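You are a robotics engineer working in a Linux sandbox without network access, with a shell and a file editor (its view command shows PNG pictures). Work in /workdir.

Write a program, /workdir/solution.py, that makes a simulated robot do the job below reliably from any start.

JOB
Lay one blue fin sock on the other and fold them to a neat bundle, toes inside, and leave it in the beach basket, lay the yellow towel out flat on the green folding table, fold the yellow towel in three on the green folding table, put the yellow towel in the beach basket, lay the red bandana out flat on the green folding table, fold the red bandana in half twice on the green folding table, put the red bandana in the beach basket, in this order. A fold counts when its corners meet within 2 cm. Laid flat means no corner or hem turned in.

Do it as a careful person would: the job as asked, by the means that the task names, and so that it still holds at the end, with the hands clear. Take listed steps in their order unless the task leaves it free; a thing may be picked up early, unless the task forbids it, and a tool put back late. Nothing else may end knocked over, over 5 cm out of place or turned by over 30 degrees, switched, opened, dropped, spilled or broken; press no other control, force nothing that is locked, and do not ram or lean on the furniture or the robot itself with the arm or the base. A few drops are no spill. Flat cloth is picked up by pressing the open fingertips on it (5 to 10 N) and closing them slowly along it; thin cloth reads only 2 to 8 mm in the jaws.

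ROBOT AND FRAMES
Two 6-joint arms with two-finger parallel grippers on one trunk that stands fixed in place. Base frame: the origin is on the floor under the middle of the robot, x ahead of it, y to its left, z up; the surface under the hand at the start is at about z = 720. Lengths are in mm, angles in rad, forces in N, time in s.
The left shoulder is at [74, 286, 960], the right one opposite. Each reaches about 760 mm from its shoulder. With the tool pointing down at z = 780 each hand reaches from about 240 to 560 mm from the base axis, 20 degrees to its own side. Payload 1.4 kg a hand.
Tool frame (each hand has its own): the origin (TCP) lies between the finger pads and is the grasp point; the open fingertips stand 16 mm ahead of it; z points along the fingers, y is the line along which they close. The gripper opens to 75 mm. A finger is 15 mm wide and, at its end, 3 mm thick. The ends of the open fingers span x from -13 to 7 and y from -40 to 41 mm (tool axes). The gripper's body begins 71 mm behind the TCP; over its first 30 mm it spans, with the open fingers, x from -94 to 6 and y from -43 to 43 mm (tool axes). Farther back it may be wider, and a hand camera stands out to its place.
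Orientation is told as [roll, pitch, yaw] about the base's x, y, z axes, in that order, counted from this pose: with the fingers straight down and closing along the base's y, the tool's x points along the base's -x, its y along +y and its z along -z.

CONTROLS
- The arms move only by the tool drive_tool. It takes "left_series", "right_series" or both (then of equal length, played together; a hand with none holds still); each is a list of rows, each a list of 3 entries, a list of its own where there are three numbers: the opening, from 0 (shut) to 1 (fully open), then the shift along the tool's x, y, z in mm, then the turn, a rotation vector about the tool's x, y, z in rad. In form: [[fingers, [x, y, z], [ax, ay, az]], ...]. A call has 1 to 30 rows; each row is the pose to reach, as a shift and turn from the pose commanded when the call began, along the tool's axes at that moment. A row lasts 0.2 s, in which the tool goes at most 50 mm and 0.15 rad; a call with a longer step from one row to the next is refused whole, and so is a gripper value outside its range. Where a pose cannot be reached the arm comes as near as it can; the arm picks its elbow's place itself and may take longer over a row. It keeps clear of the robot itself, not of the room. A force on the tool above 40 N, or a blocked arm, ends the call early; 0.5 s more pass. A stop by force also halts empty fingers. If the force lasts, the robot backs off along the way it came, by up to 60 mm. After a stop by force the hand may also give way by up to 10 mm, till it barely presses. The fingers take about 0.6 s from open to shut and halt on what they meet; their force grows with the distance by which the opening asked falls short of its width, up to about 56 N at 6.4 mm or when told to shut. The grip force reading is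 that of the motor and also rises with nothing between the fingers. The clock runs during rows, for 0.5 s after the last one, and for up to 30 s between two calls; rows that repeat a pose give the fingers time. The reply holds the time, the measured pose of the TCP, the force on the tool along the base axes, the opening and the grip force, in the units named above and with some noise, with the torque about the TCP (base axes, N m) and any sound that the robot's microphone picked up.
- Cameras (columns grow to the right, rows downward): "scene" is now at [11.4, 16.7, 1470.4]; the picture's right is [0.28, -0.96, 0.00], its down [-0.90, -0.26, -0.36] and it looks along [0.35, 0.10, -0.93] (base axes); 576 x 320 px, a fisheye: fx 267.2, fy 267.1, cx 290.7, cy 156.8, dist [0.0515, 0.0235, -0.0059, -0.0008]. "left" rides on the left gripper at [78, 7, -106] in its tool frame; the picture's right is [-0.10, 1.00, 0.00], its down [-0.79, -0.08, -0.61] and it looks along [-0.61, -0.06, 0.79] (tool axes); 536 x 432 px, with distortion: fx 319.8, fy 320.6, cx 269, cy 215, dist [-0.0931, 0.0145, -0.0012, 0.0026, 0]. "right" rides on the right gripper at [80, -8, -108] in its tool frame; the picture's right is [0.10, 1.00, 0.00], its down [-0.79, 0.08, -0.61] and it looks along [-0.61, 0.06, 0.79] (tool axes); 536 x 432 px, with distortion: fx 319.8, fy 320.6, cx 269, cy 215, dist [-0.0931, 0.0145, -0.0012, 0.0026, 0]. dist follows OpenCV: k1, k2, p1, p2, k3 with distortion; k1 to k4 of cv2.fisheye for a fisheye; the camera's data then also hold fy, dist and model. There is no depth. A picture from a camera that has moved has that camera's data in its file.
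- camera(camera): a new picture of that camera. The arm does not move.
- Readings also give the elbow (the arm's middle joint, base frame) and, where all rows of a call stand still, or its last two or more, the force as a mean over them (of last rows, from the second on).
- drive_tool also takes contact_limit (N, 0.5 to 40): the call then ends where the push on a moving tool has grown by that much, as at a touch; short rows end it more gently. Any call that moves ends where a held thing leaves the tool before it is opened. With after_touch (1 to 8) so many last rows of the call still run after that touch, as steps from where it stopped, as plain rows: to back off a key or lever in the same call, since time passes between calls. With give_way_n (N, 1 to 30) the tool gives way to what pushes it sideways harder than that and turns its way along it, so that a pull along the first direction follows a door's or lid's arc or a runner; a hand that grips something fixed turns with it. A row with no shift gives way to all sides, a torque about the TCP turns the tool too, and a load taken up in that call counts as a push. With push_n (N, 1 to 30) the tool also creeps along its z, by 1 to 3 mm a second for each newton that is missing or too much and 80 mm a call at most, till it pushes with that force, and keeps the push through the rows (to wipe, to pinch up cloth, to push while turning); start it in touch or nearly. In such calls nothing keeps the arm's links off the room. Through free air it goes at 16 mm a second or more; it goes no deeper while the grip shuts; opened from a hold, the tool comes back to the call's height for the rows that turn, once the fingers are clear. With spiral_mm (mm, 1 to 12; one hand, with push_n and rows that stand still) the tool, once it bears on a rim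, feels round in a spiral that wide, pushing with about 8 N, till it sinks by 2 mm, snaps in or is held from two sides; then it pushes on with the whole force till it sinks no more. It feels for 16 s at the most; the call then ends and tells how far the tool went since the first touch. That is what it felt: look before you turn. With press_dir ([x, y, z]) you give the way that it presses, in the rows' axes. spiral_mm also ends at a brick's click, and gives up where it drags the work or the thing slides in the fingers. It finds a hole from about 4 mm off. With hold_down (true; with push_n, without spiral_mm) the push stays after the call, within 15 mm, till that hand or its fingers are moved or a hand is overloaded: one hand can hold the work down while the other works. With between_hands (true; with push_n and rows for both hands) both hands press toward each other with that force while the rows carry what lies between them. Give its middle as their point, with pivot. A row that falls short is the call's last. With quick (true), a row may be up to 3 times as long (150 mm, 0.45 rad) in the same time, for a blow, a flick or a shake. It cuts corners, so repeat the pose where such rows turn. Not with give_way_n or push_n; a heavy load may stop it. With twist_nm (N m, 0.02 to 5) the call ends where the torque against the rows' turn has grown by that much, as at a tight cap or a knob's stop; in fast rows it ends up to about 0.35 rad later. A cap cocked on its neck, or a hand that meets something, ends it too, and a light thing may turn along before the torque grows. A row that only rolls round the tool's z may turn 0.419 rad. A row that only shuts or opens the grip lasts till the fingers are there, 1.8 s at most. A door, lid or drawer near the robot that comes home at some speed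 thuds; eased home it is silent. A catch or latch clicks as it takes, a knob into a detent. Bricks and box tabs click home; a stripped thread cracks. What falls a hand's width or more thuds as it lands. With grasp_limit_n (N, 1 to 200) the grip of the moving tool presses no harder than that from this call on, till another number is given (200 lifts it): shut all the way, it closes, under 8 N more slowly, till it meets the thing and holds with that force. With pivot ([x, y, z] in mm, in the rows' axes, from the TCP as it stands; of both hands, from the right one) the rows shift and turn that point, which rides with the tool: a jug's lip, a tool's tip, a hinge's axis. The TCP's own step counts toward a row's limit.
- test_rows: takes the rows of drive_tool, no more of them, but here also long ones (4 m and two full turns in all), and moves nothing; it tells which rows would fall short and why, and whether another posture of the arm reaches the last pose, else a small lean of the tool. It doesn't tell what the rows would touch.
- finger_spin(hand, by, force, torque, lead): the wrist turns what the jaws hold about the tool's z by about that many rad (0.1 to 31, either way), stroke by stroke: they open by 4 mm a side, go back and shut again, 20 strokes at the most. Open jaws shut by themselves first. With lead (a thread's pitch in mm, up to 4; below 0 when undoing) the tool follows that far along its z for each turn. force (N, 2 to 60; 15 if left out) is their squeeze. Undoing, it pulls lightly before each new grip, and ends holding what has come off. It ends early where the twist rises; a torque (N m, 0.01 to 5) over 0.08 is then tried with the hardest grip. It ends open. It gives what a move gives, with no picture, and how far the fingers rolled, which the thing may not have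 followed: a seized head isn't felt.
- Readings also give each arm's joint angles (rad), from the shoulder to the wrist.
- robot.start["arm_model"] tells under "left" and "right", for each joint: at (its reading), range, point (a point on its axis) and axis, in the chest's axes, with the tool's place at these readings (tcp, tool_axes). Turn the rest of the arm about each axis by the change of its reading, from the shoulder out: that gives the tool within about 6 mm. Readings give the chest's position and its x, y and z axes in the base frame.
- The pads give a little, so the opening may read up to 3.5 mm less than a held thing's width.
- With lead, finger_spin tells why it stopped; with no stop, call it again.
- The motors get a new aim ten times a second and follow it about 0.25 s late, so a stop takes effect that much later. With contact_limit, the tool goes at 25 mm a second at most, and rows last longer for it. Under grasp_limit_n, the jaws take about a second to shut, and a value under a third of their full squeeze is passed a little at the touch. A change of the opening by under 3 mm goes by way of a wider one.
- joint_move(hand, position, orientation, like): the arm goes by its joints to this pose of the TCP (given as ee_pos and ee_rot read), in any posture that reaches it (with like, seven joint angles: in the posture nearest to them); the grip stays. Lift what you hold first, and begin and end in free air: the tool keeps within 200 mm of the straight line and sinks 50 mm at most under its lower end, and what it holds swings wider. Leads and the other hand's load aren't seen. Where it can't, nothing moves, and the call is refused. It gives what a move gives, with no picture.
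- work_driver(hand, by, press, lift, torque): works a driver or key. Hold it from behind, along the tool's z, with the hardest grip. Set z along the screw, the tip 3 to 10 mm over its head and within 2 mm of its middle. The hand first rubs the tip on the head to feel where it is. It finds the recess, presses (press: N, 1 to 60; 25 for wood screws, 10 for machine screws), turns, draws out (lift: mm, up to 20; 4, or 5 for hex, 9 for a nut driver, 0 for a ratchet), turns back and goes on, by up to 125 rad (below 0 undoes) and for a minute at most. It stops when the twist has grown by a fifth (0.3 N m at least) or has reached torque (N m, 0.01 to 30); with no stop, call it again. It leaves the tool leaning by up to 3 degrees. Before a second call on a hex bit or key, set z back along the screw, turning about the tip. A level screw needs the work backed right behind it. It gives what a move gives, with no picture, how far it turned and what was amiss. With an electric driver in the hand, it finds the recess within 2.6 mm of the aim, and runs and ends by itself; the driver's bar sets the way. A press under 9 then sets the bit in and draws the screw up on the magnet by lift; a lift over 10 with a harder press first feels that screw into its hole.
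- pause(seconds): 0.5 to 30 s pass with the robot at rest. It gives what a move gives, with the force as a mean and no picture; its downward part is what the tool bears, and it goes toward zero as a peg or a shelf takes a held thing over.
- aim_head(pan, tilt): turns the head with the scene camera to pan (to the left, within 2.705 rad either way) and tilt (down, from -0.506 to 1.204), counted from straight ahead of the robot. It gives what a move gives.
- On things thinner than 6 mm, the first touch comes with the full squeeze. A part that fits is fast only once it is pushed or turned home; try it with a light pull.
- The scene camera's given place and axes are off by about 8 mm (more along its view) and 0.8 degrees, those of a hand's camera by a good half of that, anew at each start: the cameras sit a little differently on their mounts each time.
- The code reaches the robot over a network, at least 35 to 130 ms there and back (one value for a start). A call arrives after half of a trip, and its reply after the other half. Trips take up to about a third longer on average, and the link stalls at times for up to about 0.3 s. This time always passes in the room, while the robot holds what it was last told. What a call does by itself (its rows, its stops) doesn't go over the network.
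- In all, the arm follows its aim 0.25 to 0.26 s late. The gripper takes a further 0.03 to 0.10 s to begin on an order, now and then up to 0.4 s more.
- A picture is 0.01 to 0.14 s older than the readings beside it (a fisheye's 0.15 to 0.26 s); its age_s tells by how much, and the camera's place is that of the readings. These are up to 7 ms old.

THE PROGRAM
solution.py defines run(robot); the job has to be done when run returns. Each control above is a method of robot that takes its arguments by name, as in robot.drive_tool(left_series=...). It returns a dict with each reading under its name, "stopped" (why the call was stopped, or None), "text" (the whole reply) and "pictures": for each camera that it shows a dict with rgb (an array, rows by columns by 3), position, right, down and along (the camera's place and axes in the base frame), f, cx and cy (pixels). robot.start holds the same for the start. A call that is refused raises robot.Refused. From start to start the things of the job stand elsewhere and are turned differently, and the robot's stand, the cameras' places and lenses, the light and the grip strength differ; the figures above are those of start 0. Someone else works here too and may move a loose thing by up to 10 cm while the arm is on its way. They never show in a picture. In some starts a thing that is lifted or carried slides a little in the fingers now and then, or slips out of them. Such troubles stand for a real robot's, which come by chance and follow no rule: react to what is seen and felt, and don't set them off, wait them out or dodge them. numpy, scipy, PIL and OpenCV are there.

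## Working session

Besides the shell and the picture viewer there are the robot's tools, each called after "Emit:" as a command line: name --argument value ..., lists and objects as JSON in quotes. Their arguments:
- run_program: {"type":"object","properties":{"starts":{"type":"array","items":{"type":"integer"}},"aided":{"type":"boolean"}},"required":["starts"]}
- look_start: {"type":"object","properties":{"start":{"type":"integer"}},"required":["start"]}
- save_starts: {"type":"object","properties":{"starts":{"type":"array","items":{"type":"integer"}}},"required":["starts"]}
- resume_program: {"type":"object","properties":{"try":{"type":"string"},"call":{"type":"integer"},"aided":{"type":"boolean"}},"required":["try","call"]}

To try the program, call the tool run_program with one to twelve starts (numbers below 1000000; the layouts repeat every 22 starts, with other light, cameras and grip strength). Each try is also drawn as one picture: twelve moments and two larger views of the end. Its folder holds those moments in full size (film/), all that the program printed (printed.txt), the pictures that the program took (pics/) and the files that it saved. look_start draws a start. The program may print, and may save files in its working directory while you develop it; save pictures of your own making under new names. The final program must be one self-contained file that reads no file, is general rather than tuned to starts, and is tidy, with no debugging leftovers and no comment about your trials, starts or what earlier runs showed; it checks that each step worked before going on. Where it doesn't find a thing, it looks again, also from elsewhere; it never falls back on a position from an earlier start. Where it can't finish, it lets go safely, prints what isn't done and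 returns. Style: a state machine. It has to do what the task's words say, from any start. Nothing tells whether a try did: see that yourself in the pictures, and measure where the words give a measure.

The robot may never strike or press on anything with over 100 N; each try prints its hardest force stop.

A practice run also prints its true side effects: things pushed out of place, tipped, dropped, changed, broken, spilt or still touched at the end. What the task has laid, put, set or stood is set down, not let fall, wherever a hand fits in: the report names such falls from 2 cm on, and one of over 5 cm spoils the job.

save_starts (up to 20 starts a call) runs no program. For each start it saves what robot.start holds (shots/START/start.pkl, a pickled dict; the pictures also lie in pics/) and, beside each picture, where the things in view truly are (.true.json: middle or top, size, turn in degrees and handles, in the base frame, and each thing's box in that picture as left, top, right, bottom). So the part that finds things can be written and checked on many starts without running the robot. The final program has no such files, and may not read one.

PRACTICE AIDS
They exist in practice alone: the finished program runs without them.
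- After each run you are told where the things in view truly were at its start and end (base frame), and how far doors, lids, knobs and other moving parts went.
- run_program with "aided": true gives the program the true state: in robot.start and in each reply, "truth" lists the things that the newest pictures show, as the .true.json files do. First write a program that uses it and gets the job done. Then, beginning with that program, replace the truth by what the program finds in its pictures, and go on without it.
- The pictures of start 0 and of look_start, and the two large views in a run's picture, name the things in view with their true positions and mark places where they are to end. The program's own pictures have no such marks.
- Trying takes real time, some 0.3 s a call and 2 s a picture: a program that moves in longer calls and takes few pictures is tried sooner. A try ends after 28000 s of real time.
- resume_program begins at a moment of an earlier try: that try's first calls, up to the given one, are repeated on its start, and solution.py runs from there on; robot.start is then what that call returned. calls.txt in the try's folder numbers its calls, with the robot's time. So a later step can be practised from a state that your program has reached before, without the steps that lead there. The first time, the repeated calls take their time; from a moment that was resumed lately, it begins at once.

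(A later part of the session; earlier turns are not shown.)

```bash
cd /workdir && cat src/c_rig.py src/e_plan.py
```

```text
# ---------------------------------------------------------------- the robot

ROW_TIME = 0.2
HEAD_TILT = 1.1
EMPTY = 0.35


class Slid(Setback):
    """A move was stopped because some cloth left the fingers, though they still hold some."""


def true_frame(hand, joints, errors):
    """The TCP and tool axes of an arm with these errors: six joint offsets (mrad), a base shift (mm)."""
    chain, axes = arm_frames(hand, joints + errors[:6] / 1000)
    return chain[4] + errors[6:], axes


class Arm:
    """What is known of one arm: its command, its readings and its calibration."""

    def __init__(self, hand, reply):
        self.hand = hand
        self.errors = np.zeros(9)
        self.anchored = False
        self.shut = 0.0
        self.read(reply)
        self.resync()

    def read(self, reply):
        q = np.array(reply[self.hand + "_joint angles"], float)[[0, 1, 3, 4, 5, 6]]
        q[4] = math.pi / 2 - q[4]
        self.joints = q * np.where([1, 0, 0, 0, 1, 1], -SIDE[self.hand], 1.0)
        self.width = float(reply[self.hand + "_width"])
        self.force = np.array(reply[self.hand + "_force"], float)

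    def frame(self):
        """The true TCP and tool axes, as far as they are known."""
        return true_frame(self.hand, self.joints, self.errors)

    def tip(self):
        tcp, axes = self.frame()
        return tcp + axes @ TCP_TO_TIP

    def holds(self):
        return self.pose[GAP] < 1 and self.width > self.shut + EMPTY

    def resync(self, gap=None):
        """Takes the measured pose for the commanded one."""
        chain, axes = arm_frames(self.hand, self.joints)
        self.sent = chain[4], axes
        self.pose = np.array([*self.tip(), *tool_angles(self.frame()[1]), self.width if gap is None else gap])
        self.pose[YAW] = self.joints[0] + wrap(self.pose[YAW] - self.joints[0])

    def joints_for(self, pose):
        return solve_arm(self.hand, pose - np.r_[self.errors[6:], np.zeros(4)])[0] - self.errors[:6] / 1000

    def command_for(self, pose):
        """The TCP and tool axes to command so that the hand truly takes this pose."""
        chain, axes = arm_frames(self.hand, self.joints_for(pose))
        return chain[4], axes

    def leaned_into_reach(self, pose):
        """The pose, tilted as little as is needed to keep the arm off its limits."""
        for change in sorted(np.arange(-0.6, 1.2, 0.02), key=abs):
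            trial = leaned(self.hand, pose, change)
            q = self.joints_for(trial)
            if q[2] > ELBOW_CRANK + 0.3 and abs(q[3]) < 1.5 and plate_gap(self.hand, q) > 8:
                return trial
        raise Setback(f"the {self.hand} arm cannot reach {np.round(pose[:3])}")

    def row_for(self, pose):
        (origin, start), (tcp, axes) = self.sent, self.command_for(pose)
        return [float(np.clip(pose[GAP], self.shut, JAW) / JAW), (start.T @ (tcp - origin)).tolist(),
                Rotation.from_matrix(start.T @ axes).as_rotvec().tolist()]


def hand_view(view, hand, joints, errors, mount):
    """A hand camera's view, put where an arm with these errors really holds it."""
    (read, read_axes), (true, true_axes) = arm_frames(hand, joints), true_frame(hand, joints, errors)
    view = view.remounted(mount)
    turn = true_axes @ read_axes.T
    view.origin, view.axes = true + turn @ (view.origin - read[4]), turn @ view.axes
    return view


class Rig:
    """Moves the arms by poses of the base frame and takes calibrated pictures."""

    def __init__(self, robot):
        self.robot = robot
        self.arms = {hand: Arm(hand, robot.start) for hand in HANDS}
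        self.mounts = {name: np.zeros(6) for name in ("scene",) + HANDS}
        self.table_colours = {name: np.array([90.0, 132.0, 112.0]) for name in self.mounts}
        self.pan = None

    def pose(self, hand):
        return self.arms[hand].pose.copy()

    def read(self, reply):
        for arm in self.arms.values():
            arm.read(reply)
        return reply

    def wait(self, seconds):
        self.read(self.robot.pause(seconds=seconds))

    def move(self, paths, speed=210.0, turn_rate=0.6, quick=False):
        """Takes the hands through their lists of poses together, starting and stopping gently."""
        if any(path is None or any(pose is None for pose in path) for path in paths.values()):
            raise Setback("a part of the way is out of reach")
        paths = {hand: np.atleast_2d(np.array(path, float)) for hand, path in paths.items()}
        legs = max(len(path) for path in paths.values())
        paths = {hand: np.vstack([self.pose(hand), path] + [path[-1]] * (legs - len(path)))
                 for hand, path in paths.items()}
        steps = np.array([np.diff(path, axis=0) for path in paths.values()])
        spans = np.maximum.reduce([np.linalg.norm(steps[..., :3], axis=-1) / speed,
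                                   np.linalg.norm(steps[..., YAW:GAP], axis=-1) / turn_rate,
                                   abs(steps[..., GAP]) / min(speed, 110.0)]).max(0)
        clock = np.r_[0, np.cumsum(np.maximum(spans, 1e-3))]
        count = math.ceil(clock[-1] / ROW_TIME)
        limit = 3.0 if quick else 1.0
        while True:
            pace = np.r_[0.5, np.ones(count - 1), 0.5] if count > 1 else np.ones(1)
            times = clock[-1] * np.cumsum(pace) / pace.sum()
            poses = {hand: [self.arms[hand].leaned_into_reach(np.array([np.interp(t, clock, c) for c in path.T]))
                            for t in times] for hand, path in paths.items()}
            excess = max(max(self.step_sizes(hand, poses[hand])) for hand in poses) / limit
            if excess < 1:
                break
            if count > 150:
                raise Setback("the way is not smooth enough to follow")
            count = math.ceil(count * min(excess, 1.5))
        for part in np.array_split(np.arange(len(times)), math.ceil(len(times) / 30)):
            try:
                self.play({hand: [poses[hand][i] for i in part] for hand in poses}, quick)
            except Slid:
                lags = sum(dist(np.array(poses[hand])[part, :3], self.pose(hand)[:3]) for hand in poses)
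                rest = {hand: poses[hand][part[lags.argmin()]:] for hand in poses}
                return self.move(rest, speed, turn_rate, quick)

    def sweep(self, paths):
        """Takes the hands swiftly through their poses, one to a row wherever a row goes so far."""
        steps = np.max([self.step_sizes(hand, path) for hand, path in paths.items()], axis=0)
        marks = np.concatenate([i + np.linspace(0, 1, math.ceil(step / 2.95) + 1)[1:] for i, step in enumerate(steps)])
        note("sweep", steps, level=2)  # dbg
        self.play({hand: list(np.transpose([np.interp(marks, range(len(path) + 1), column)
                                            for column in np.vstack([self.pose(hand), path]).T]))
                   for hand, path in paths.items()}, quick=True)

    def step_sizes(self, hand, poses):
        """The steps to and between these poses, as shares of what one row may take."""
        arm = self.arms[hand]
        frames = [arm.sent] + [arm.command_for(pose) for pose in poses]
        return [max(dist(a[0], b[0]) / 49.0, np.linalg.norm(cv2.Rodrigues(a[1].T @ b[1])[0]) / 0.14)
                for a, b in zip(frames, frames[1:])]

    def play(self, poses, quick=False):
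        rows = {hand + "_series": [self.arms[hand].row_for(pose) for pose in poses[hand]] for hand in poses}
        try:
            reply = self.read(self.robot.drive_tool(**rows, **({"quick": True} if quick else {})))
        except self.robot.Refused as refusal:
            raise Setback(f"a move was refused: {refusal}") from None
        trouble = reply["stopped"] or ("out of reach" if "out of reach" in reply["text"] else None)
        for hand, path in poses.items():
            arm = self.arms[hand]
            arm.pose, arm.sent = path[-1], arm.command_for(path[-1])
            if trouble:
                arm.resync(path[-1][GAP])
                arm.anchored = False
            note("   ", hand[0], np.round(path[-1], 2), "off", np.round(arm.tip() - path[-1][:3]), "F", arm.force, "w", arm.width, level=2)  # dbg
        if trouble and "left the tool" in trouble and all(self.arms[hand].holds() for hand in poses):
            raise Slid("the cloth slid in the fingers")
        if trouble:
            raise Setback(f"a move fell short: {trouble}")

    def anchor(self, hand):
        """Commands the present pose outright, since rows only ever count from the last command."""
        arm = self.arms[hand]
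        if not arm.anchored:
            tcp, axes = arm.sent
            angles = Rotation.from_matrix(axes @ FINGERS_DOWN).as_euler("xyz")
            try:
                self.read(self.robot.joint_move(hand=hand, position=tcp.tolist(), orientation=angles.tolist()))
                arm.anchored = True
            except self.robot.Refused:
                arm.resync(arm.pose[GAP])
            note("anchor", hand, arm.anchored, arm.tip() - arm.pose[:3])  # dbg

    def snapshot(self, camera):
        """A picture with the camera's place as the robot tells it."""
        view = View(self.robot.camera(camera=camera)["pictures"][camera])
        self.table_colours[camera] = view.balance(self.table_colours[camera])
        return view

    def look_from_head(self, pan=0.0):
        if pan != self.pan:
            self.read(self.robot.aim_head(pan=pan, tilt=HEAD_TILT))
            self.pan = pan
        self.wait(0.5)
        view = self.snapshot("scene").remounted(self.mounts["scene"])
        layer = np.zeros(view.hidden.shape, np.uint8)
        for hand, arm in self.arms.items():
            balls = arm_balls(hand, arm.joints + arm.errors[:6] / 1000) + np.r_[arm.errors[6:], 0]
            balls[:2, 3] += arm.width / 2
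            for ball, (u, v) in zip(balls, view.pixels(balls[:, :3])):
                radius = 1.15 * view.focal[0] * min(ball[3], 46) / dist(ball[:3], view.origin)
                cv2.circle(layer, (int(u), int(v)), int(radius), 1, -1)
        front = np.linspace([PLATE_FRONT + 4, -412, 895], [PLATE_FRONT + 4, 412, 895], 12)
        plate = view.pixels(np.vstack([front, front[::-1] - [200, 0, 0]]))
        cv2.fillPoly(layer, [plate[plate[:, 0] > -1e3].astype(np.int32)], 1)
        view.hidden = layer > 0
        return view

    def look_from_hand(self, hand):
        arm = self.arms[hand]
        view = hand_view(self.snapshot(hand), hand, arm.joints, arm.errors, self.mounts[hand])
        view.hidden = gripper_mask(view, *arm.frame(), arm.width)
        return view


def gripper_mask(view, tcp, axes, width):
    """The pixels of a hand camera's picture that show its own gripper."""
    layer = np.zeros(view.hidden.shape, np.uint8)
    finger = np.array([[9, -2, 18], [9, 6, 18], [-14, -2, 16], [-14, 12, 8], [-75, -2, -70],
                       [-75, 42, -70], [-12, 42, -70], [-12, -2, -70]], float)
    solids = [(finger + [0, width / 2, 0]) * [1, side, 1] for side in (-1, 1)]
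    solids.append(np.array(list(itertools.product((-96, 6), (-56, 56), (-62, -75))), float))
    for solid in solids:
        corners = view.pixels(tcp + solid @ axes.T)
        cv2.fillConvexPoly(layer, cv2.convexHull(corners[corners[:, 0] > -1e3].astype(np.int32)), 1)
    plain = np.any([coloured(view.image, name) for name in ("green", "blue", "yellow", "red")], axis=0)
    plain = grown(shrunk(plain | (view.image.min(-1) > 0.95), 2), 2)
    return grown((grown(layer, 14) & ~plain) | shrunk(layer, 35), 2)
# ---------------------------------------------------------------- planning grips

PINCH_TILT = 0.62
ARMS_APART = 14.0
HOVER = 60.0


class Spot:
    """A place to pinch: one finger comes down so deep inside the cloth's outline, the other a gap further out."""

    def __init__(self, point, inward, depth, slack=0.55, pointed=False, gap=None):
        self.point, self.inward, self.depth = np.array(point, float), unit(inward), depth
        self.slack, self.pointed = slack, pointed
        self.gap = gap or depth + 12.0

    def shifted(self, by):
        spot = copy.copy(self)
        spot.point = self.point + by
        return spot

    def sighted(self, patches):
        """Where this spot lies on outlines seen anew; None if it is not there."""
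        seen = [corner.point for patch in patches for corner in patch.corners()
                if self.pointed and corner.inward @ self.inward > 0.7 and dist(corner.point, self.point) < 30]
        seen = seen or [point for patch in patches for point in patch.outline[patch.real] if dist(point, self.point) < 35]
        return min(seen, key=lambda point: dist(point, self.point), default=None)

    def closing(self, pose):
        """The way from the outer to the inner finger of a hand in this pose."""
        across = perp(direction(pose[YAW]))
        return across * np.sign(across @ self.inward)

    def pose(self, like, deeper=0.0, dip=0.0):
        """The pinch's pose for a hand that is turned like this one, rolled by dip onto its outer finger."""
        gap, closing = min(JAW, self.gap + deeper), self.closing(like)
        pose = altered(like, self.point + (self.depth + deeper) * self.inward - gap / 2 * closing, gap=gap)
        pose[ROLL] += dip * (closing @ perp(direction(pose[YAW])))
        return pose

    def options(self, hand, tilts=(0.0,)):
        """The poses with which this hand can pinch here, each with its awkwardness, handiest first."""
        if dist(self.point, ARM_BASE[hand]) > 670:
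            return []
        bearing, found = outward(hand, self.point), []
        for step in range(24):
            off = abs(wrap(step * math.pi / 12, math.pi))
            twist = wrap(heading(perp(self.inward)) + step * math.pi / 12 - bearing)
            if off > self.slack or abs(twist) > MAX_TWIST:
                continue
            upright = self.pose([0, 0, TABLE_Z, bearing + twist, 0, 0, 0])
            for tilt in tilts:
                pose = stance(hand, upright[:2], 0, upright[YAW], tilt, upright[GAP], PINCH_TILT)
                if pose is not None and within_reach(hand, altered(pose, height=HOVER), 6.0):
                    found.append((1.0 * off**2 + 0.1 * abs(twist) + 0.5 * abs(pose[TILT]), pose))
        return sorted(found, key=lambda option: option[0])


class HemCorner(Spot):
    """The place where two straight sides of a flat cloth meet, whatever the shape of its very tip."""

    def __init__(self, point, sides, depth, gap=None):
        super().__init__(point, sides[0] + sides[1], depth, slack=0.3, gap=gap)
        self.sides = sides

    def sighted(self, patches):
        ring = np.vstack([np.zeros((0, 2))] + [patch.outline[patch.real] for patch in patches]) - self.point
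        shifts = []
        for along, inward in (self.sides, self.sides[::-1]):
            beside = ring[(abs(ring @ along - 60) < 40) & (abs(ring @ inward) < np.minimum(30, ring @ along - 5))]
            if len(beside) >= 6:
                shifts.append(np.median(beside @ inward) * inward)
        return self.point + sum(shifts) if shifts else None


class Grip:
    """How a hand is to pinch a spot, and by how much it is to turn before it lets go again."""

    def __init__(self, hand, spot, pose, cost, turn=0.0):
        self.hand, self.spot, self.pose, self.cost, self.turn = hand, spot, pose, cost, turn
        self.balls = np.array([pose_balls(hand, altered(pose, height=height)) for height in (0, HOVER)])


def one_hand_grip(spot, hands=HANDS):
    """The handiest way to pinch a spot; None if it is out of reach."""
    grips = [Grip(hand, spot, pose, cost + dist(pose[:2], ARM_BASE[hand]) / 1000)
             for hand in hands for cost, pose in spot.options(hand)]
    return min(grips, key=lambda grip: grip.cost, default=None)


def two_hand_grips(first, second, finish):
    """The ways to pinch two spots at once, handiest first, each as {hand: Grip}.

    finish(left spot, right spot) tells where each hand is to let go and by how much it turns till then.
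    """
    ranked = []
    for spots in ((first, second), (second, first)):
        sides = []
        for hand, spot, (end, turn) in zip(HANDS, spots, finish(*spots)):
            sides.append([Grip(hand, spot, pose, cost + 0.1 * abs(turn) + max(0.0, dist(end, ARM_BASE[hand]) - 520) / 200
                               + max(0.0, abs(pose[YAW] + turn - outward(hand, end)) - MAX_TWIST), turn)
                          for cost, pose in spot.options(hand, (0.0, 0.4, -0.3))])
        if sides:
            ranked += itertools.product(*sides)
    for left, right in sorted(ranked, key=lambda pair: pair[0].cost + pair[1].cost):
        if balls_gap(left.balls, right.balls).min() > ARMS_APART:
            yield {"left": left, "right": right}


def carrying_options(hand, wishes):
    """The poses in which a hand can meet its wish (xy, height, yaw, lean), with their awkwardness."""
    xy, height, yaw, lean = wishes[hand]
    inward, onward = unit(wishes[OTHER[hand]][0] - xy), direction(outward(hand, xy))
    leans = (lean, lean + 0.35 * inward, lean + 0.45 * onward, lean + 0.9 * onward, lean + 0.5 * (inward + onward))
    poses = [poise(hand, xy, height, yaw + twist, trial) for twist in (0.0, -0.4, 0.4, -0.9, 0.9) for trial in leans]
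    return [pose for pose in poses if pose is not None]


def passable(before, after):
    """Whether the arms keep clear of each other from one pair of poses to the next."""
    return all(arms_gap({hand: before[hand] + share * (after[hand] - before[hand]) for hand in HANDS}) > ARMS_APART - 5
               for share in (1.0, 0.5, 0.25, 0.75))


def clear_path(steps, start):
    """The paths {hand: poses} on which both hands follow a list of wishes {hand: (xy, height, yaw, lean)}."""
    pairs = [start] + [{hand: poise(hand, *wishes[hand]) for hand in HANDS} for wishes in steps]
    if any(pose is None for pair in pairs for pose in pair.values()):
        raise Setback("a part of the way is out of reach")
    if not all(map(passable, pairs, pairs[1:])):
        pairs = dodging_path(steps, start)
    return {hand: [pair[hand] for pair in pairs[1:]] for hand in HANDS}


def dodging_path(steps, start, beam=6):
    """Pairs of poses that meet the wishes' places, the hands turning and leaning out of each other's way."""
    def strain(pose, yaw, lean):
        return (pose[YAW] - yaw)**2 + dist(lean_of(pose), lean)**2

    trails = [(0.0, [start])]
    for wishes in steps:
        options = [carrying_options(hand, wishes) for hand in HANDS]
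        left, right = (np.array([pose_balls(hand, pose) for pose in poses]) for hand, poses in zip(HANDS, options))
        gaps = balls_gap(left[:, None], right[None])
        costs = np.array([cost + np.add.outer(*([strain(pose, *wishes[hand][2:])
                                                 + strain(pose, trail[-1][hand][YAW], lean_of(trail[-1][hand]))
                                                 for pose in poses] for hand, poses in zip(HANDS, options)))
                          for cost, trail in trails]) + np.clip(40 - gaps, 0, None) / 40
        longer = {}
        for t, i, j in zip(*np.unravel_index(np.argsort(costs, axis=None), costs.shape)):
            pair = {"left": options[0][i], "right": options[1][j]}
            if len(longer) < beam and gaps[i, j] > ARMS_APART and (i, j) not in longer and passable(trails[t][1][-1], pair):
                longer[i, j] = costs[t, i, j], trails[t][1] + [pair]
        if not longer:
            raise Setback("the two hands cannot go this way together")
        trails = list(longer.values())
    return trails[0][1]


def swing_path(hand, start, goal, clearance, lead):
    """Poses from start to goal: up, round the arm's base and down; lead tells how far the swing runs ahead of the reach."""
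    high, over = (altered(pose, rise=max(0.0, TABLE_Z + clearance - pose[Z])) for pose in (start, goal))
    first, last = (np.array([dist(pose[:2], ARM_BASE[hand]), outward(hand, pose), pose[Z],
                             wrap(pose[YAW] - outward(hand, pose)), *pose[TILT:]]) for pose in (high, over))
    midway = (first + last) / 2 + lead * (last - first) * [-0.5, 0.5, 0, 0, -0.5, -0.5, 0]
    marks = np.vstack([np.linspace(first, midway, 7), np.linspace(midway, last, 7)[1:]])
    poses = [np.array([*(ARM_BASE[hand] + radius * direction(bearing)), z, bearing + twist, *rest])
             for radius, bearing, z, twist, *rest in marks]
    eased = [poise(hand, pose[:2], pose[Z] - TABLE_Z, pose[YAW], lean_of(pose), 6.0) for pose in poses]
    return [start] + [pose if ease is None else altered(ease, gap=pose[GAP]) for pose, ease in zip(poses, eased)] + [goal]


def plan_travel(starts, goals, clearance):
    """The moves, each as {hand: poses}, that take the hands to their goals together or in turn."""
    moving = [hand for hand in HANDS if abs(goals[hand] - starts[hand]).max() > 1e-3]
    best = (math.inf, [])
    for height in (clearance, 80.0):
        options = [[swing_path(hand, starts[hand], goals[hand], height, lead) for lead in (0, 1, -1)]
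                   if hand in moving else [[starts[hand]]] for hand in HANDS]
        options = [[(path, np.array([pose_balls(hand, pose) for pose in path])) for path in paths]
                   for hand, paths in zip(HANDS, options)]
        for order in ([HANDS], [["left"], ["right"]], [["right"], ["left"]]):
            for (left_path, left), (right_path, right) in itertools.product(*options):
                if len(order) == 1:
                    gaps = balls_gap(left, right)
                else:
                    left_first = order[0] == ["left"]
                    gaps = np.r_[balls_gap(left, right[left_first - 1]), balls_gap(left[-left_first], right)]
                risk = (np.clip(ARMS_APART + 15 - gaps, 0, None)**2).sum() + 300 * (height < clearance)
                if risk < best[0]:
                    paths = {"left": left_path[1:], "right": right_path[1:]}
                    best = risk, [{hand: paths[hand] for hand in group if hand in moving} for group in order]
        if best[0] < 300:
            break
    return [paths for paths in best[1] if paths]
```

```bash
cd /workdir && cat src/f_bench.py src/g_cloth.py
```

```text
# ---------------------------------------------------------------- the table and what the hands do on it

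TRAVEL_HEIGHT = 150.0
PINCH_FORCE = 6.0
SLIDE_FORCE = 4.0


def run_through(flags, index):
    """The first and last index of the longest run of true flags that comes near index."""
    labels, count = ndimage.label(flags)
    runs = [np.nonzero(labels == i + 1)[0] for i in range(count)]
    runs = [run for run in runs if run[0] - 30 < index < run[-1] + 30 and len(run) > 100]
    if not runs:
        raise Setback("the green table is not in view")
    return max(runs, key=len)[[0, -1]]


def find_table(chart, basket):
    """The table's top, as far as it is seen, up to the basket's outer side."""
    green = chart.mask("green")
    cloths = grown(chart.mask("blue") | chart.mask("yellow") | chart.mask("red"), 3)
    share = green.astype(float) / np.maximum((chart.seen & ~cloths | green)[abs(chart.grid[:, 0, 1]) < 400].sum(0), 60)
    xs, ys = chart.grid[0, :, 0], chart.grid[:, 0, 1]
    near, far = run_through(share[abs(ys) < 400].sum(0) > 0.3, np.searchsorted(xs, 400))
    side = np.sign(basket.centre[1])
    covered = (green | (basket.inside(chart.grid) > -25))[:, near:far].mean(1) > 0.15
    right, left = run_through(covered & (side * ys < (side * basket.corners()[:, 1]).max()), np.searchsorted(ys, 0))
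    low, high = np.array([xs[near], ys[right]]), np.array([xs[far], ys[left]])
    return Rect((low + high) / 2, 0.0, high - low)


def find_basket(chart):
    """The basket's teal rim round its weave, on a chart drawn at the rim's height."""
    r, g, b = cv2.GaussianBlur(chart.image, (0, 0), 1).transpose(2, 0, 1)
    teal = (b - r) / (r + g + b + 0.3) * chart.seen
    rim = cv2.GaussianBlur(np.clip(cv2.morphologyEx(teal, cv2.MORPH_TOPHAT, disc(12 / chart.step)), 0, 0.15),
                           (0, 0), 4 / chart.step) * shrunk(chart.seen, 3)
    weave = shrunk(grown(chart.mask("tan"), 1), 1)
    parts = pieces(grown(shrunk(weave, 20 / chart.step), 20 / chart.step), 45000 / chart.step**2)
    guesses = [Rect.around(chart.grid[part]) for part in parts]
    fits = [fitted_rim(chart, rim, guess) for guess in guesses if guess.size.max() < 600]
    strength, basket = max(fits, key=lambda fit: fit[0], default=(0.0, None))
    note("rim", [round(f[0], 3) for f in fits])  # dbg
    if strength < 0.08:
        raise Setback("the basket is not in view")
    return basket


def fitted_rim(chart, rim, guess):
    """Moves each side of a guessed rectangle onto the strongest line beside it."""
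    best = (-1.0, None)
    shifts = np.arange(-20, 36, 2.0)
    for angle in guess.angle + np.radians(np.arange(-4, 4.1, 0.5)):
        axes = Rect(guess.centre, angle, guess.size).axes
        total, sides = 0.0, np.zeros((2, 2))
        for i, j in itertools.product(range(2), range(2)):
            offsets = (2 * j - 1) * (guess.size[i] / 2 + shifts)
            along = np.linspace(-0.4, 0.4, 60)[:, None] * guess.size[1 - i] * axes[1 - i]
            strength = chart.at(rim, guess.centre + offsets[:, None, None] * axes[i] + along).mean(1)
            total, sides[i, j] = total + strength.max(), offsets[strength.argmax()]
        if total > best[0]:
            best = total, Rect(guess.centre + sides.mean(1) @ axes, angle, sides[:, 1] - sides[:, 0])
    return best


class Bench:
    """The table, the basket, and the basic handgrips."""

    RIM_HEIGHT = 40.0

    def __init__(self, rig):
        self.rig = rig
        self.table = None
        self.basket = None

    @property
    def near(self):
        """The x from which on things lie on the table and in view."""
        return max(self.table.corners()[0][0], 200.0)

    @property
    def middle(self):
        """The y of the middle of the working space: between the arms, as far as table and basket allow."""
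        right, left = self.table.corners()[[0, 2], 1]
        if self.basket.centre[1] < 0:
            right = self.basket.corners()[:, 1].max()
        else:
            left = self.basket.corners()[:, 1].min()
        return float(np.clip(0.0, right + 275, left - 275))

    # -- getting about

    def travel(self, goals, clearance=TRAVEL_HEIGHT):
        """Takes empty hands to these poses, over everything that lies on the table and clear of each other."""
        starts = {hand: self.rig.pose(hand) for hand in HANDS}
        for paths in plan_travel(starts, {**starts, **goals}, clearance):
            self.rig.move(paths, speed=420.0, turn_rate=1.3, quick=True)

    def roomy(self, hand, pose):
        """Whether the arm keeps to the room over the table, or to the robot's own width."""
        reach = 560.0 if self.table is None else max(560.0, (SIDE[hand] * self.table.corners()[:, 1]).max() + 25)
        balls = pose_balls(hand, pose)
        return (SIDE[hand] * balls[:, 1] + np.minimum(balls[:, 3], 54)).max() < reach

    def parking(self, hand, bearing):
        """The arm drawn in, and swung outward by up to this angle."""
        poses = [stance(hand, ARM_BASE[hand] + 270 * direction(angle * SIDE[hand]), 215, gap=50)
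                 for angle in np.arange(bearing, min(bearing, 0.3) - 0.05, -0.1)]
        return next((pose for pose in poses if self.roomy(hand, pose)), poses[-1])

    def park(self, hands=HANDS, wide=False):
        """Swings the arms out of the head camera's view of the table's middle."""
        self.travel({hand: self.parking(hand, 1.2 if wide else 0.55) for hand in hands})
        for hand in hands:
            self.rig.anchor(hand)

    # -- looking

    def overview(self, pan=0.0, height=3.0):
        low, _, high, _ = self.table.corners(margin=30)
        return Chart(self.rig.look_from_head(pan), low, high, 2.0, height)

    def survey(self):
        """Finds the table and the basket."""
        self.park(wide=True)
        views = [self.rig.look_from_head(pan) for pan in (0.6, -0.6, 0.0)][::-1]
        level, at_rim = ([Chart(view, (120, -1150), (1050, 1150), 3.0, height) for view in views]
                         for height in (0.0, self.RIM_HEIGHT))
        for charts in (level, at_rim):
            for other in charts[1:]:
                charts[0].complete_with(other)
        self.basket = find_basket(at_rim[0])
        self.table = find_table(level[0], self.basket)
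        note("table", self.table.centre, self.table.size, "basket", self.basket.centre, self.basket.size, self.basket.angle)  # dbg
        show("survey", at_rim[0], [self.basket.corners(), self.table.corners()])  # dbg

    def on_table(self, chart):
        """The cells of a chart that show the table's top rather than the basket or the floor."""
        rim = self.basket.corners(margin=6)
        lean = 1 + self.RIM_HEIGHT / 700
        shadow = cv2.convexHull(np.vstack([rim, rim * lean]).astype(np.float32))[:, 0]
        return (self.table.inside(chart.grid) > -8) & ~chart.polygon(shadow) & chart.seen

    def close_look(self, hand, xy, radius=150.0, height=3.0):
        return Chart(self.rig.look_from_hand(hand), xy - radius, xy + radius, 1.0, height)

    def viewpoint(self, hand, target, height=200.0, twist=0.0):
        """A pose from which the hand's camera sees the target clear of the fingers."""
        yaw = outward(hand, target) + twist
        for tilt in np.arange(-0.25, 1.0, 0.05):
            camera = tool_axes([0, 0, 0, 0.0, tilt, 0.0, 0]) @ [75.0, 0.0, -123.0]
            back = (height + camera[2]) * math.tan(tilt + 0.36) + camera[0]
            pose = stance(hand, target - back * direction(yaw), height, yaw, tilt, JAW, max_tilt=tilt, min_tilt=tilt)
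            if pose is not None:
                return pose
        return None

    def calibrate(self):
        """Matches the hands to the head camera, by the socks' outlines and light touches on the table."""
        rig = self.rig
        self.park(wide=True)
        rig.mounts["scene"] = np.zeros(6)
        scene = rig.look_from_head()
        chart = Chart(scene, *self.table.corners()[[0, 2]], 2.0, Calibration.LEVEL - TABLE_Z)
        socks = chart.patches("blue", 8000, self.on_table(chart))
        if not socks:
            raise Setback("the socks are not in view")
        calibration = Calibration(scene, socks)
        middle = np.mean([sock.centre for sock in socks], axis=0)
        bare = chart.grid[chart.depth(grown(chart.mask("green"), 2) & self.on_table(chart)) > 60][::7]
        for hand in HANDS:
            arm = rig.arms[hand]
            shots = [(middle, 260, 0.0), (middle, 230, -0.8), (middle, 230, 0.8), (middle - [70, 0], 130, 0.0),
                     (middle + [90, 0], 150, 0.4 * SIDE[hand]), (middle, 190, -0.3 * SIDE[hand]), (middle, 330, 0.0)]
            poses = [self.viewpoint(hand, *shot) for shot in shots]
            for pose in [pose for pose in poses if pose is not None][:5]:
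                self.travel({hand: pose}, clearance=130)
                rig.wait(0.5)
                calibration.add_picture(arm, rig.snapshot(hand), "blue")
            for wish, tilt in (((280, 130 * SIDE[hand]), 0.0), ((570, 130 * SIDE[hand]), 0.45)):
                spots = (stance(hand, xy, 25, tilt=tilt, max_tilt=PINCH_TILT, gap=10)
                         for xy in bare[np.argsort(dist(bare, wish))][:300])
                pose = next((pose for pose in spots if pose is not None), None)
                if pose is not None:
                    self.travel({hand: pose})
                    if self.touch(hand, pose):
                        calibration.add_touch(arm)
            self.park([hand])
        if calibration.solve() > 3.0:
            raise Setback("the cameras do not agree on where the socks lie")
        calibration.apply(rig)

    def touch(self, hand, pose):
        """Lowers the fingertips until the table holds them up."""
        for height in (-5, -12, -19, -26):
            self.rig.move({hand: altered(pose, height=height)}, speed=60)
            level = self.rig.arms[hand].tip()[2]
            if level - (TABLE_Z + height) > 9:
                return True
        return False

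    # -- gripping

    def settle(self, goals, speed=120.0, tolerance=1.5):
        """Moves to these poses and takes out the sideways error that the joints' friction leaves."""
        self.rig.move({hand: [altered(goal, rise=25), goal] for hand, goal in goals.items()}, speed)
        errors = {hand: goal[:2] - self.rig.arms[hand].tip()[:2] for hand, goal in goals.items()}
        return {hand: altered(goal, goal[:2] + np.clip(errors[hand], -8, 8) * (dist(errors[hand], 0) > tolerance))
                for hand, goal in goals.items()}

    def press(self, poses, thickness, force):
        """Sets the fingertips on the cloth under these poses and presses on it."""
        poses = self.settle({hand: altered(pose, height=thickness + 10) for hand, pose in poses.items()})
        poses = {hand: altered(pose, height=thickness / 2) for hand, pose in poses.items()}
        self.rig.move({hand: [pose, pressing(hand, pose, force)] for hand, pose in poses.items()}, speed=55)

    def slide(self, paths, thickness):
        """Presses the fingertips on the cloth and takes it along these paths."""
        self.travel({hand: altered(path[0], height=HOVER) for hand, path in paths.items()})
        self.press({hand: path[0] for hand, path in paths.items()}, thickness, SLIDE_FORCE)
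        self.rig.move({hand: [pressing(hand, pose, SLIDE_FORCE) for pose in path] for hand, path in paths.items()}, speed=80)
        self.rig.move({hand: [path[-1], altered(path[-1], height=HOVER)] for hand, path in paths.items()}, speed=130)

    def pinch(self, poses, thickness, shifts):
        """Presses the open fingertips on the cloth under these poses and closes them slowly along it."""
        rig = self.rig
        self.press(poses, thickness, PINCH_FORCE)
        note("pinch", {h: (rig.arms[h].tip().round(), rig.arms[h].force, round(rig.pose(h)[Z] - TABLE_Z)) for h in poses}, level=2)  # dbg
        try:
            rig.play({hand: [altered(rig.pose(hand), rig.pose(hand)[:2] + (1 - share) * shifts[hand], gap=share * pose[GAP])
                             for share in (0.72, 0.45, 0.2, 0.0)] for hand, pose in poses.items()})
        except Setback:
            rig.play({hand: [altered(rig.pose(hand), gap=0.0)] for hand in poses})
        note("  width", {h: rig.arms[h].width for h in poses}, level=2)  # dbg

    def release(self, hands, gap=30.0, away=None):
        """Opens the hands and lifts them off, after drawing them back by away."""
        paths = {}
        for hand in hands:
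            opened = altered(self.rig.pose(hand), gap=min(JAW, self.rig.arms[hand].width + gap))
            back = altered(opened, opened[:2] + (0 if away is None else away[hand]), rise=3)
            paths[hand] = [opened, back, altered(back, rise=40)]
        self.rig.move({hand: path[0] for hand, path in paths.items()}, speed=70)
        self.rig.move({hand: path[1:] for hand, path in paths.items()}, speed=120)

    def smooth_out(self, ways, sweep=38.0):
        """Lets go with the inner fingers keeping still, and strokes the pinched cloth outward these ways."""
        paths = {}
        for hand, way in ways.items():
            arm = self.rig.arms[hand]
            gap = arm.width + 22
            places = [np.maximum(arm.pose[:2] + (gap / 2 + out) * way, [PLATE_FRONT + 62, -math.inf]) for out in (0, sweep)]
            poses = [arm.leaned_into_reach(altered(arm.pose, place, gap=gap)) for place in places]
            paths[hand] = [altered(pose, rise=gap / 2 * abs(math.sin(pose[ROLL]))) for pose in poses]
        self.rig.move({hand: path[0] for hand, path in paths.items()}, speed=60)
        self.rig.move({hand: path[1] for hand, path in paths.items()}, speed=70)
        self.rig.move({hand: [altered(path[1], rise=25), altered(path[1], rise=45, gap=JAW)] for hand, path in paths.items()}, speed=130)
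# ---------------------------------------------------------------- towel and bandana: seeing

class Fabric:
    """A kind of cloth: its colour, thickness and rough size, and how deep a pinch must go at a corner."""

    def __init__(self, name, colour, thickness, sides, bite):
        self.name, self.colour, self.thickness, self.sides, self.bite = name, colour, thickness, sides, bite


TOWEL = Fabric("towel", "yellow", 5.0, (277.0, 490.0), 38.0)
SOCKS = Fabric("sock", "blue", 5.0, (85.0, 390.0), 40.0)
BANDANA = Fabric("bandana", "red", 2.0, (405.0, 405.0), 33.0)


class Hold:
    """A place on a cloth's outline to pick it up by, and how much it is worth: most at a corner of its own."""

    def __init__(self, index, spot, worth):
        self.index, self.spot, self.point, self.worth = index, spot, spot.point, worth


class Sheet:
    """A cloth as it lies: which parts of its outline are its own hems and corners rather than folds."""

    def __init__(self, patch, fabric):
        self.patch, self.fabric = patch, fabric
        image = patch.chart.image
        self.pale = image.min(-1) / (image.max(-1) + 0.05)
        hems = self.beside_border() if fabric is BANDANA else self.square_to_stripes()
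        self.hems = ndimage.uniform_filter1d(hems, 7, mode="wrap")
        self.tree = cKDTree(patch.outline)
        self.corners = [(corner, self.freedom(corner)) for corner in patch.corners()]

    def inside(self, layer, depths):
        """A layer's values at these depths inside each point of the outline."""
        patch = self.patch
        normals = unit(ndimage.gaussian_filter1d(patch.normals, 3, axis=0, mode="wrap"))
        cells = patch.chart.cells(patch.outline[:, None] - normals[:, None] * np.asarray(depths)[:, None])
        return ndimage.map_coordinates(layer, [cells[..., 1], cells[..., 0]], order=1)

    def beside_border(self):
        pale = self.inside(self.pale, np.arange(5.0, 33.0))
        ridge = (pale[:, 7:-7] - np.maximum(pale[:, :-14], pale[:, 14:])).max(1)
        return np.clip((ndimage.uniform_filter1d(ridge, 7, mode="wrap") - 0.05) / 0.1, 0, 1)

    def square_to_stripes(self):
        patch, step = self.patch, self.patch.chart.step
        rows, cols = np.gradient(cv2.GaussianBlur(self.pale, (0, 0), 2 / step), step)
        slope = (cols + 1j * rows) * shrunk(patch.mask, 9 / step)
        grain = slope**4 / (abs(slope)**2 + 1e-9)
        real, imag, power = (self.inside(cv2.GaussianBlur(np.float32(layer), (0, 0), 22 / step), [25.0])[:, 0]
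                             for layer in (grain.real, grain.imag, abs(grain)))
        normals = unit(ndimage.gaussian_filter1d(patch.normals, 4, axis=0, mode="wrap")) @ [1, 1j]
        agreement = ((real + 1j * imag) / normals**4).real / (power + 1e-5)
        return np.clip((agreement - 0.35) / 0.4, 0, 1)

    def freedom(self, corner):
        """How sure it is that this is one of the cloth's own corners, lying free."""
        index = self.tree.query(corner.point)[1]
        legs = [self.hems[(index + way * np.arange(10, 26)) % len(self.hems)].mean() for way in (1, -1)]
        return float(corner.squareness()**0.4 * (0.1 + 0.9 * min(legs))**0.7 * (0.2 + 0.8 * max(legs)))

    def holds(self):
        patch, bite = self.patch, self.fabric.bite
        found = [Hold(self.tree.query(corner.point)[1], Spot(corner.point, corner.inward, bite, pointed=True), 0.2 + freedom)
                 for corner, freedom in self.corners]
        bend = (np.roll(patch.normals, 8, 0) * np.roll(patch.normals, -8, 0)).sum(1)
        for i in range(0, len(patch.outline), 8):
            if patch.real[i] and bend[i] > 0.75 and all(dist(c.point, patch.outline[i]) > 30 for c, _ in self.corners):
                inward = -patch.normals.take(range(i - 5, i + 6), 0, mode="wrap").mean(0)
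                found.append(Hold(i, Spot(patch.outline[i], inward, bite - 3), 0.1 + 0.35 * self.hems[i]))
        return found

    def hem_between(self, first, second):
        """How sure it is that one and the same hem runs between two places of the outline."""
        ring, count = self.patch.outline, len(self.hems)
        if (second - first) % count > count / 2:
            first, second = second, first
        run = np.arange(first, first + (second - first) % count + 1) % count
        detour = len(run) * Patch.SPACING / dist(ring[first], ring[second])
        return self.hems[run[8:-8]].mean()**2 * np.clip((1.16 - detour) / 0.1, 0, 1)

    def openness(self):
        return self.patch.area / math.prod(self.fabric.sides)

    def promise(self, a, b):
        """How open the cloth is likely to hang from these two holds."""
        span, short, long = dist(a.point, b.point), *self.fabric.sides
        if span < 170:
            return 0.0
        reach = np.clip((span / short - 0.35) / 0.55, 0, 1) * min(span / long, 1.0)**0.7
        diagonal = span > 1.07 * long
        return a.worth * b.worth * reach * (0.5 if diagonal else 0.7 + 2.5 * self.hem_between(a.index, b.index))

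    def flat(self):
        """Whether the cloth lies as a full rectangle with all four corners free."""
        box = Rect.around(self.patch.outline)
        free = [corner for corner, freedom in self.corners if freedom > 0.6]
        return (len(free) == 4 and self.patch.area > 0.93 * box.size.prod()
                and self.patch.area > 0.85 * math.prod(self.fabric.sides))
```

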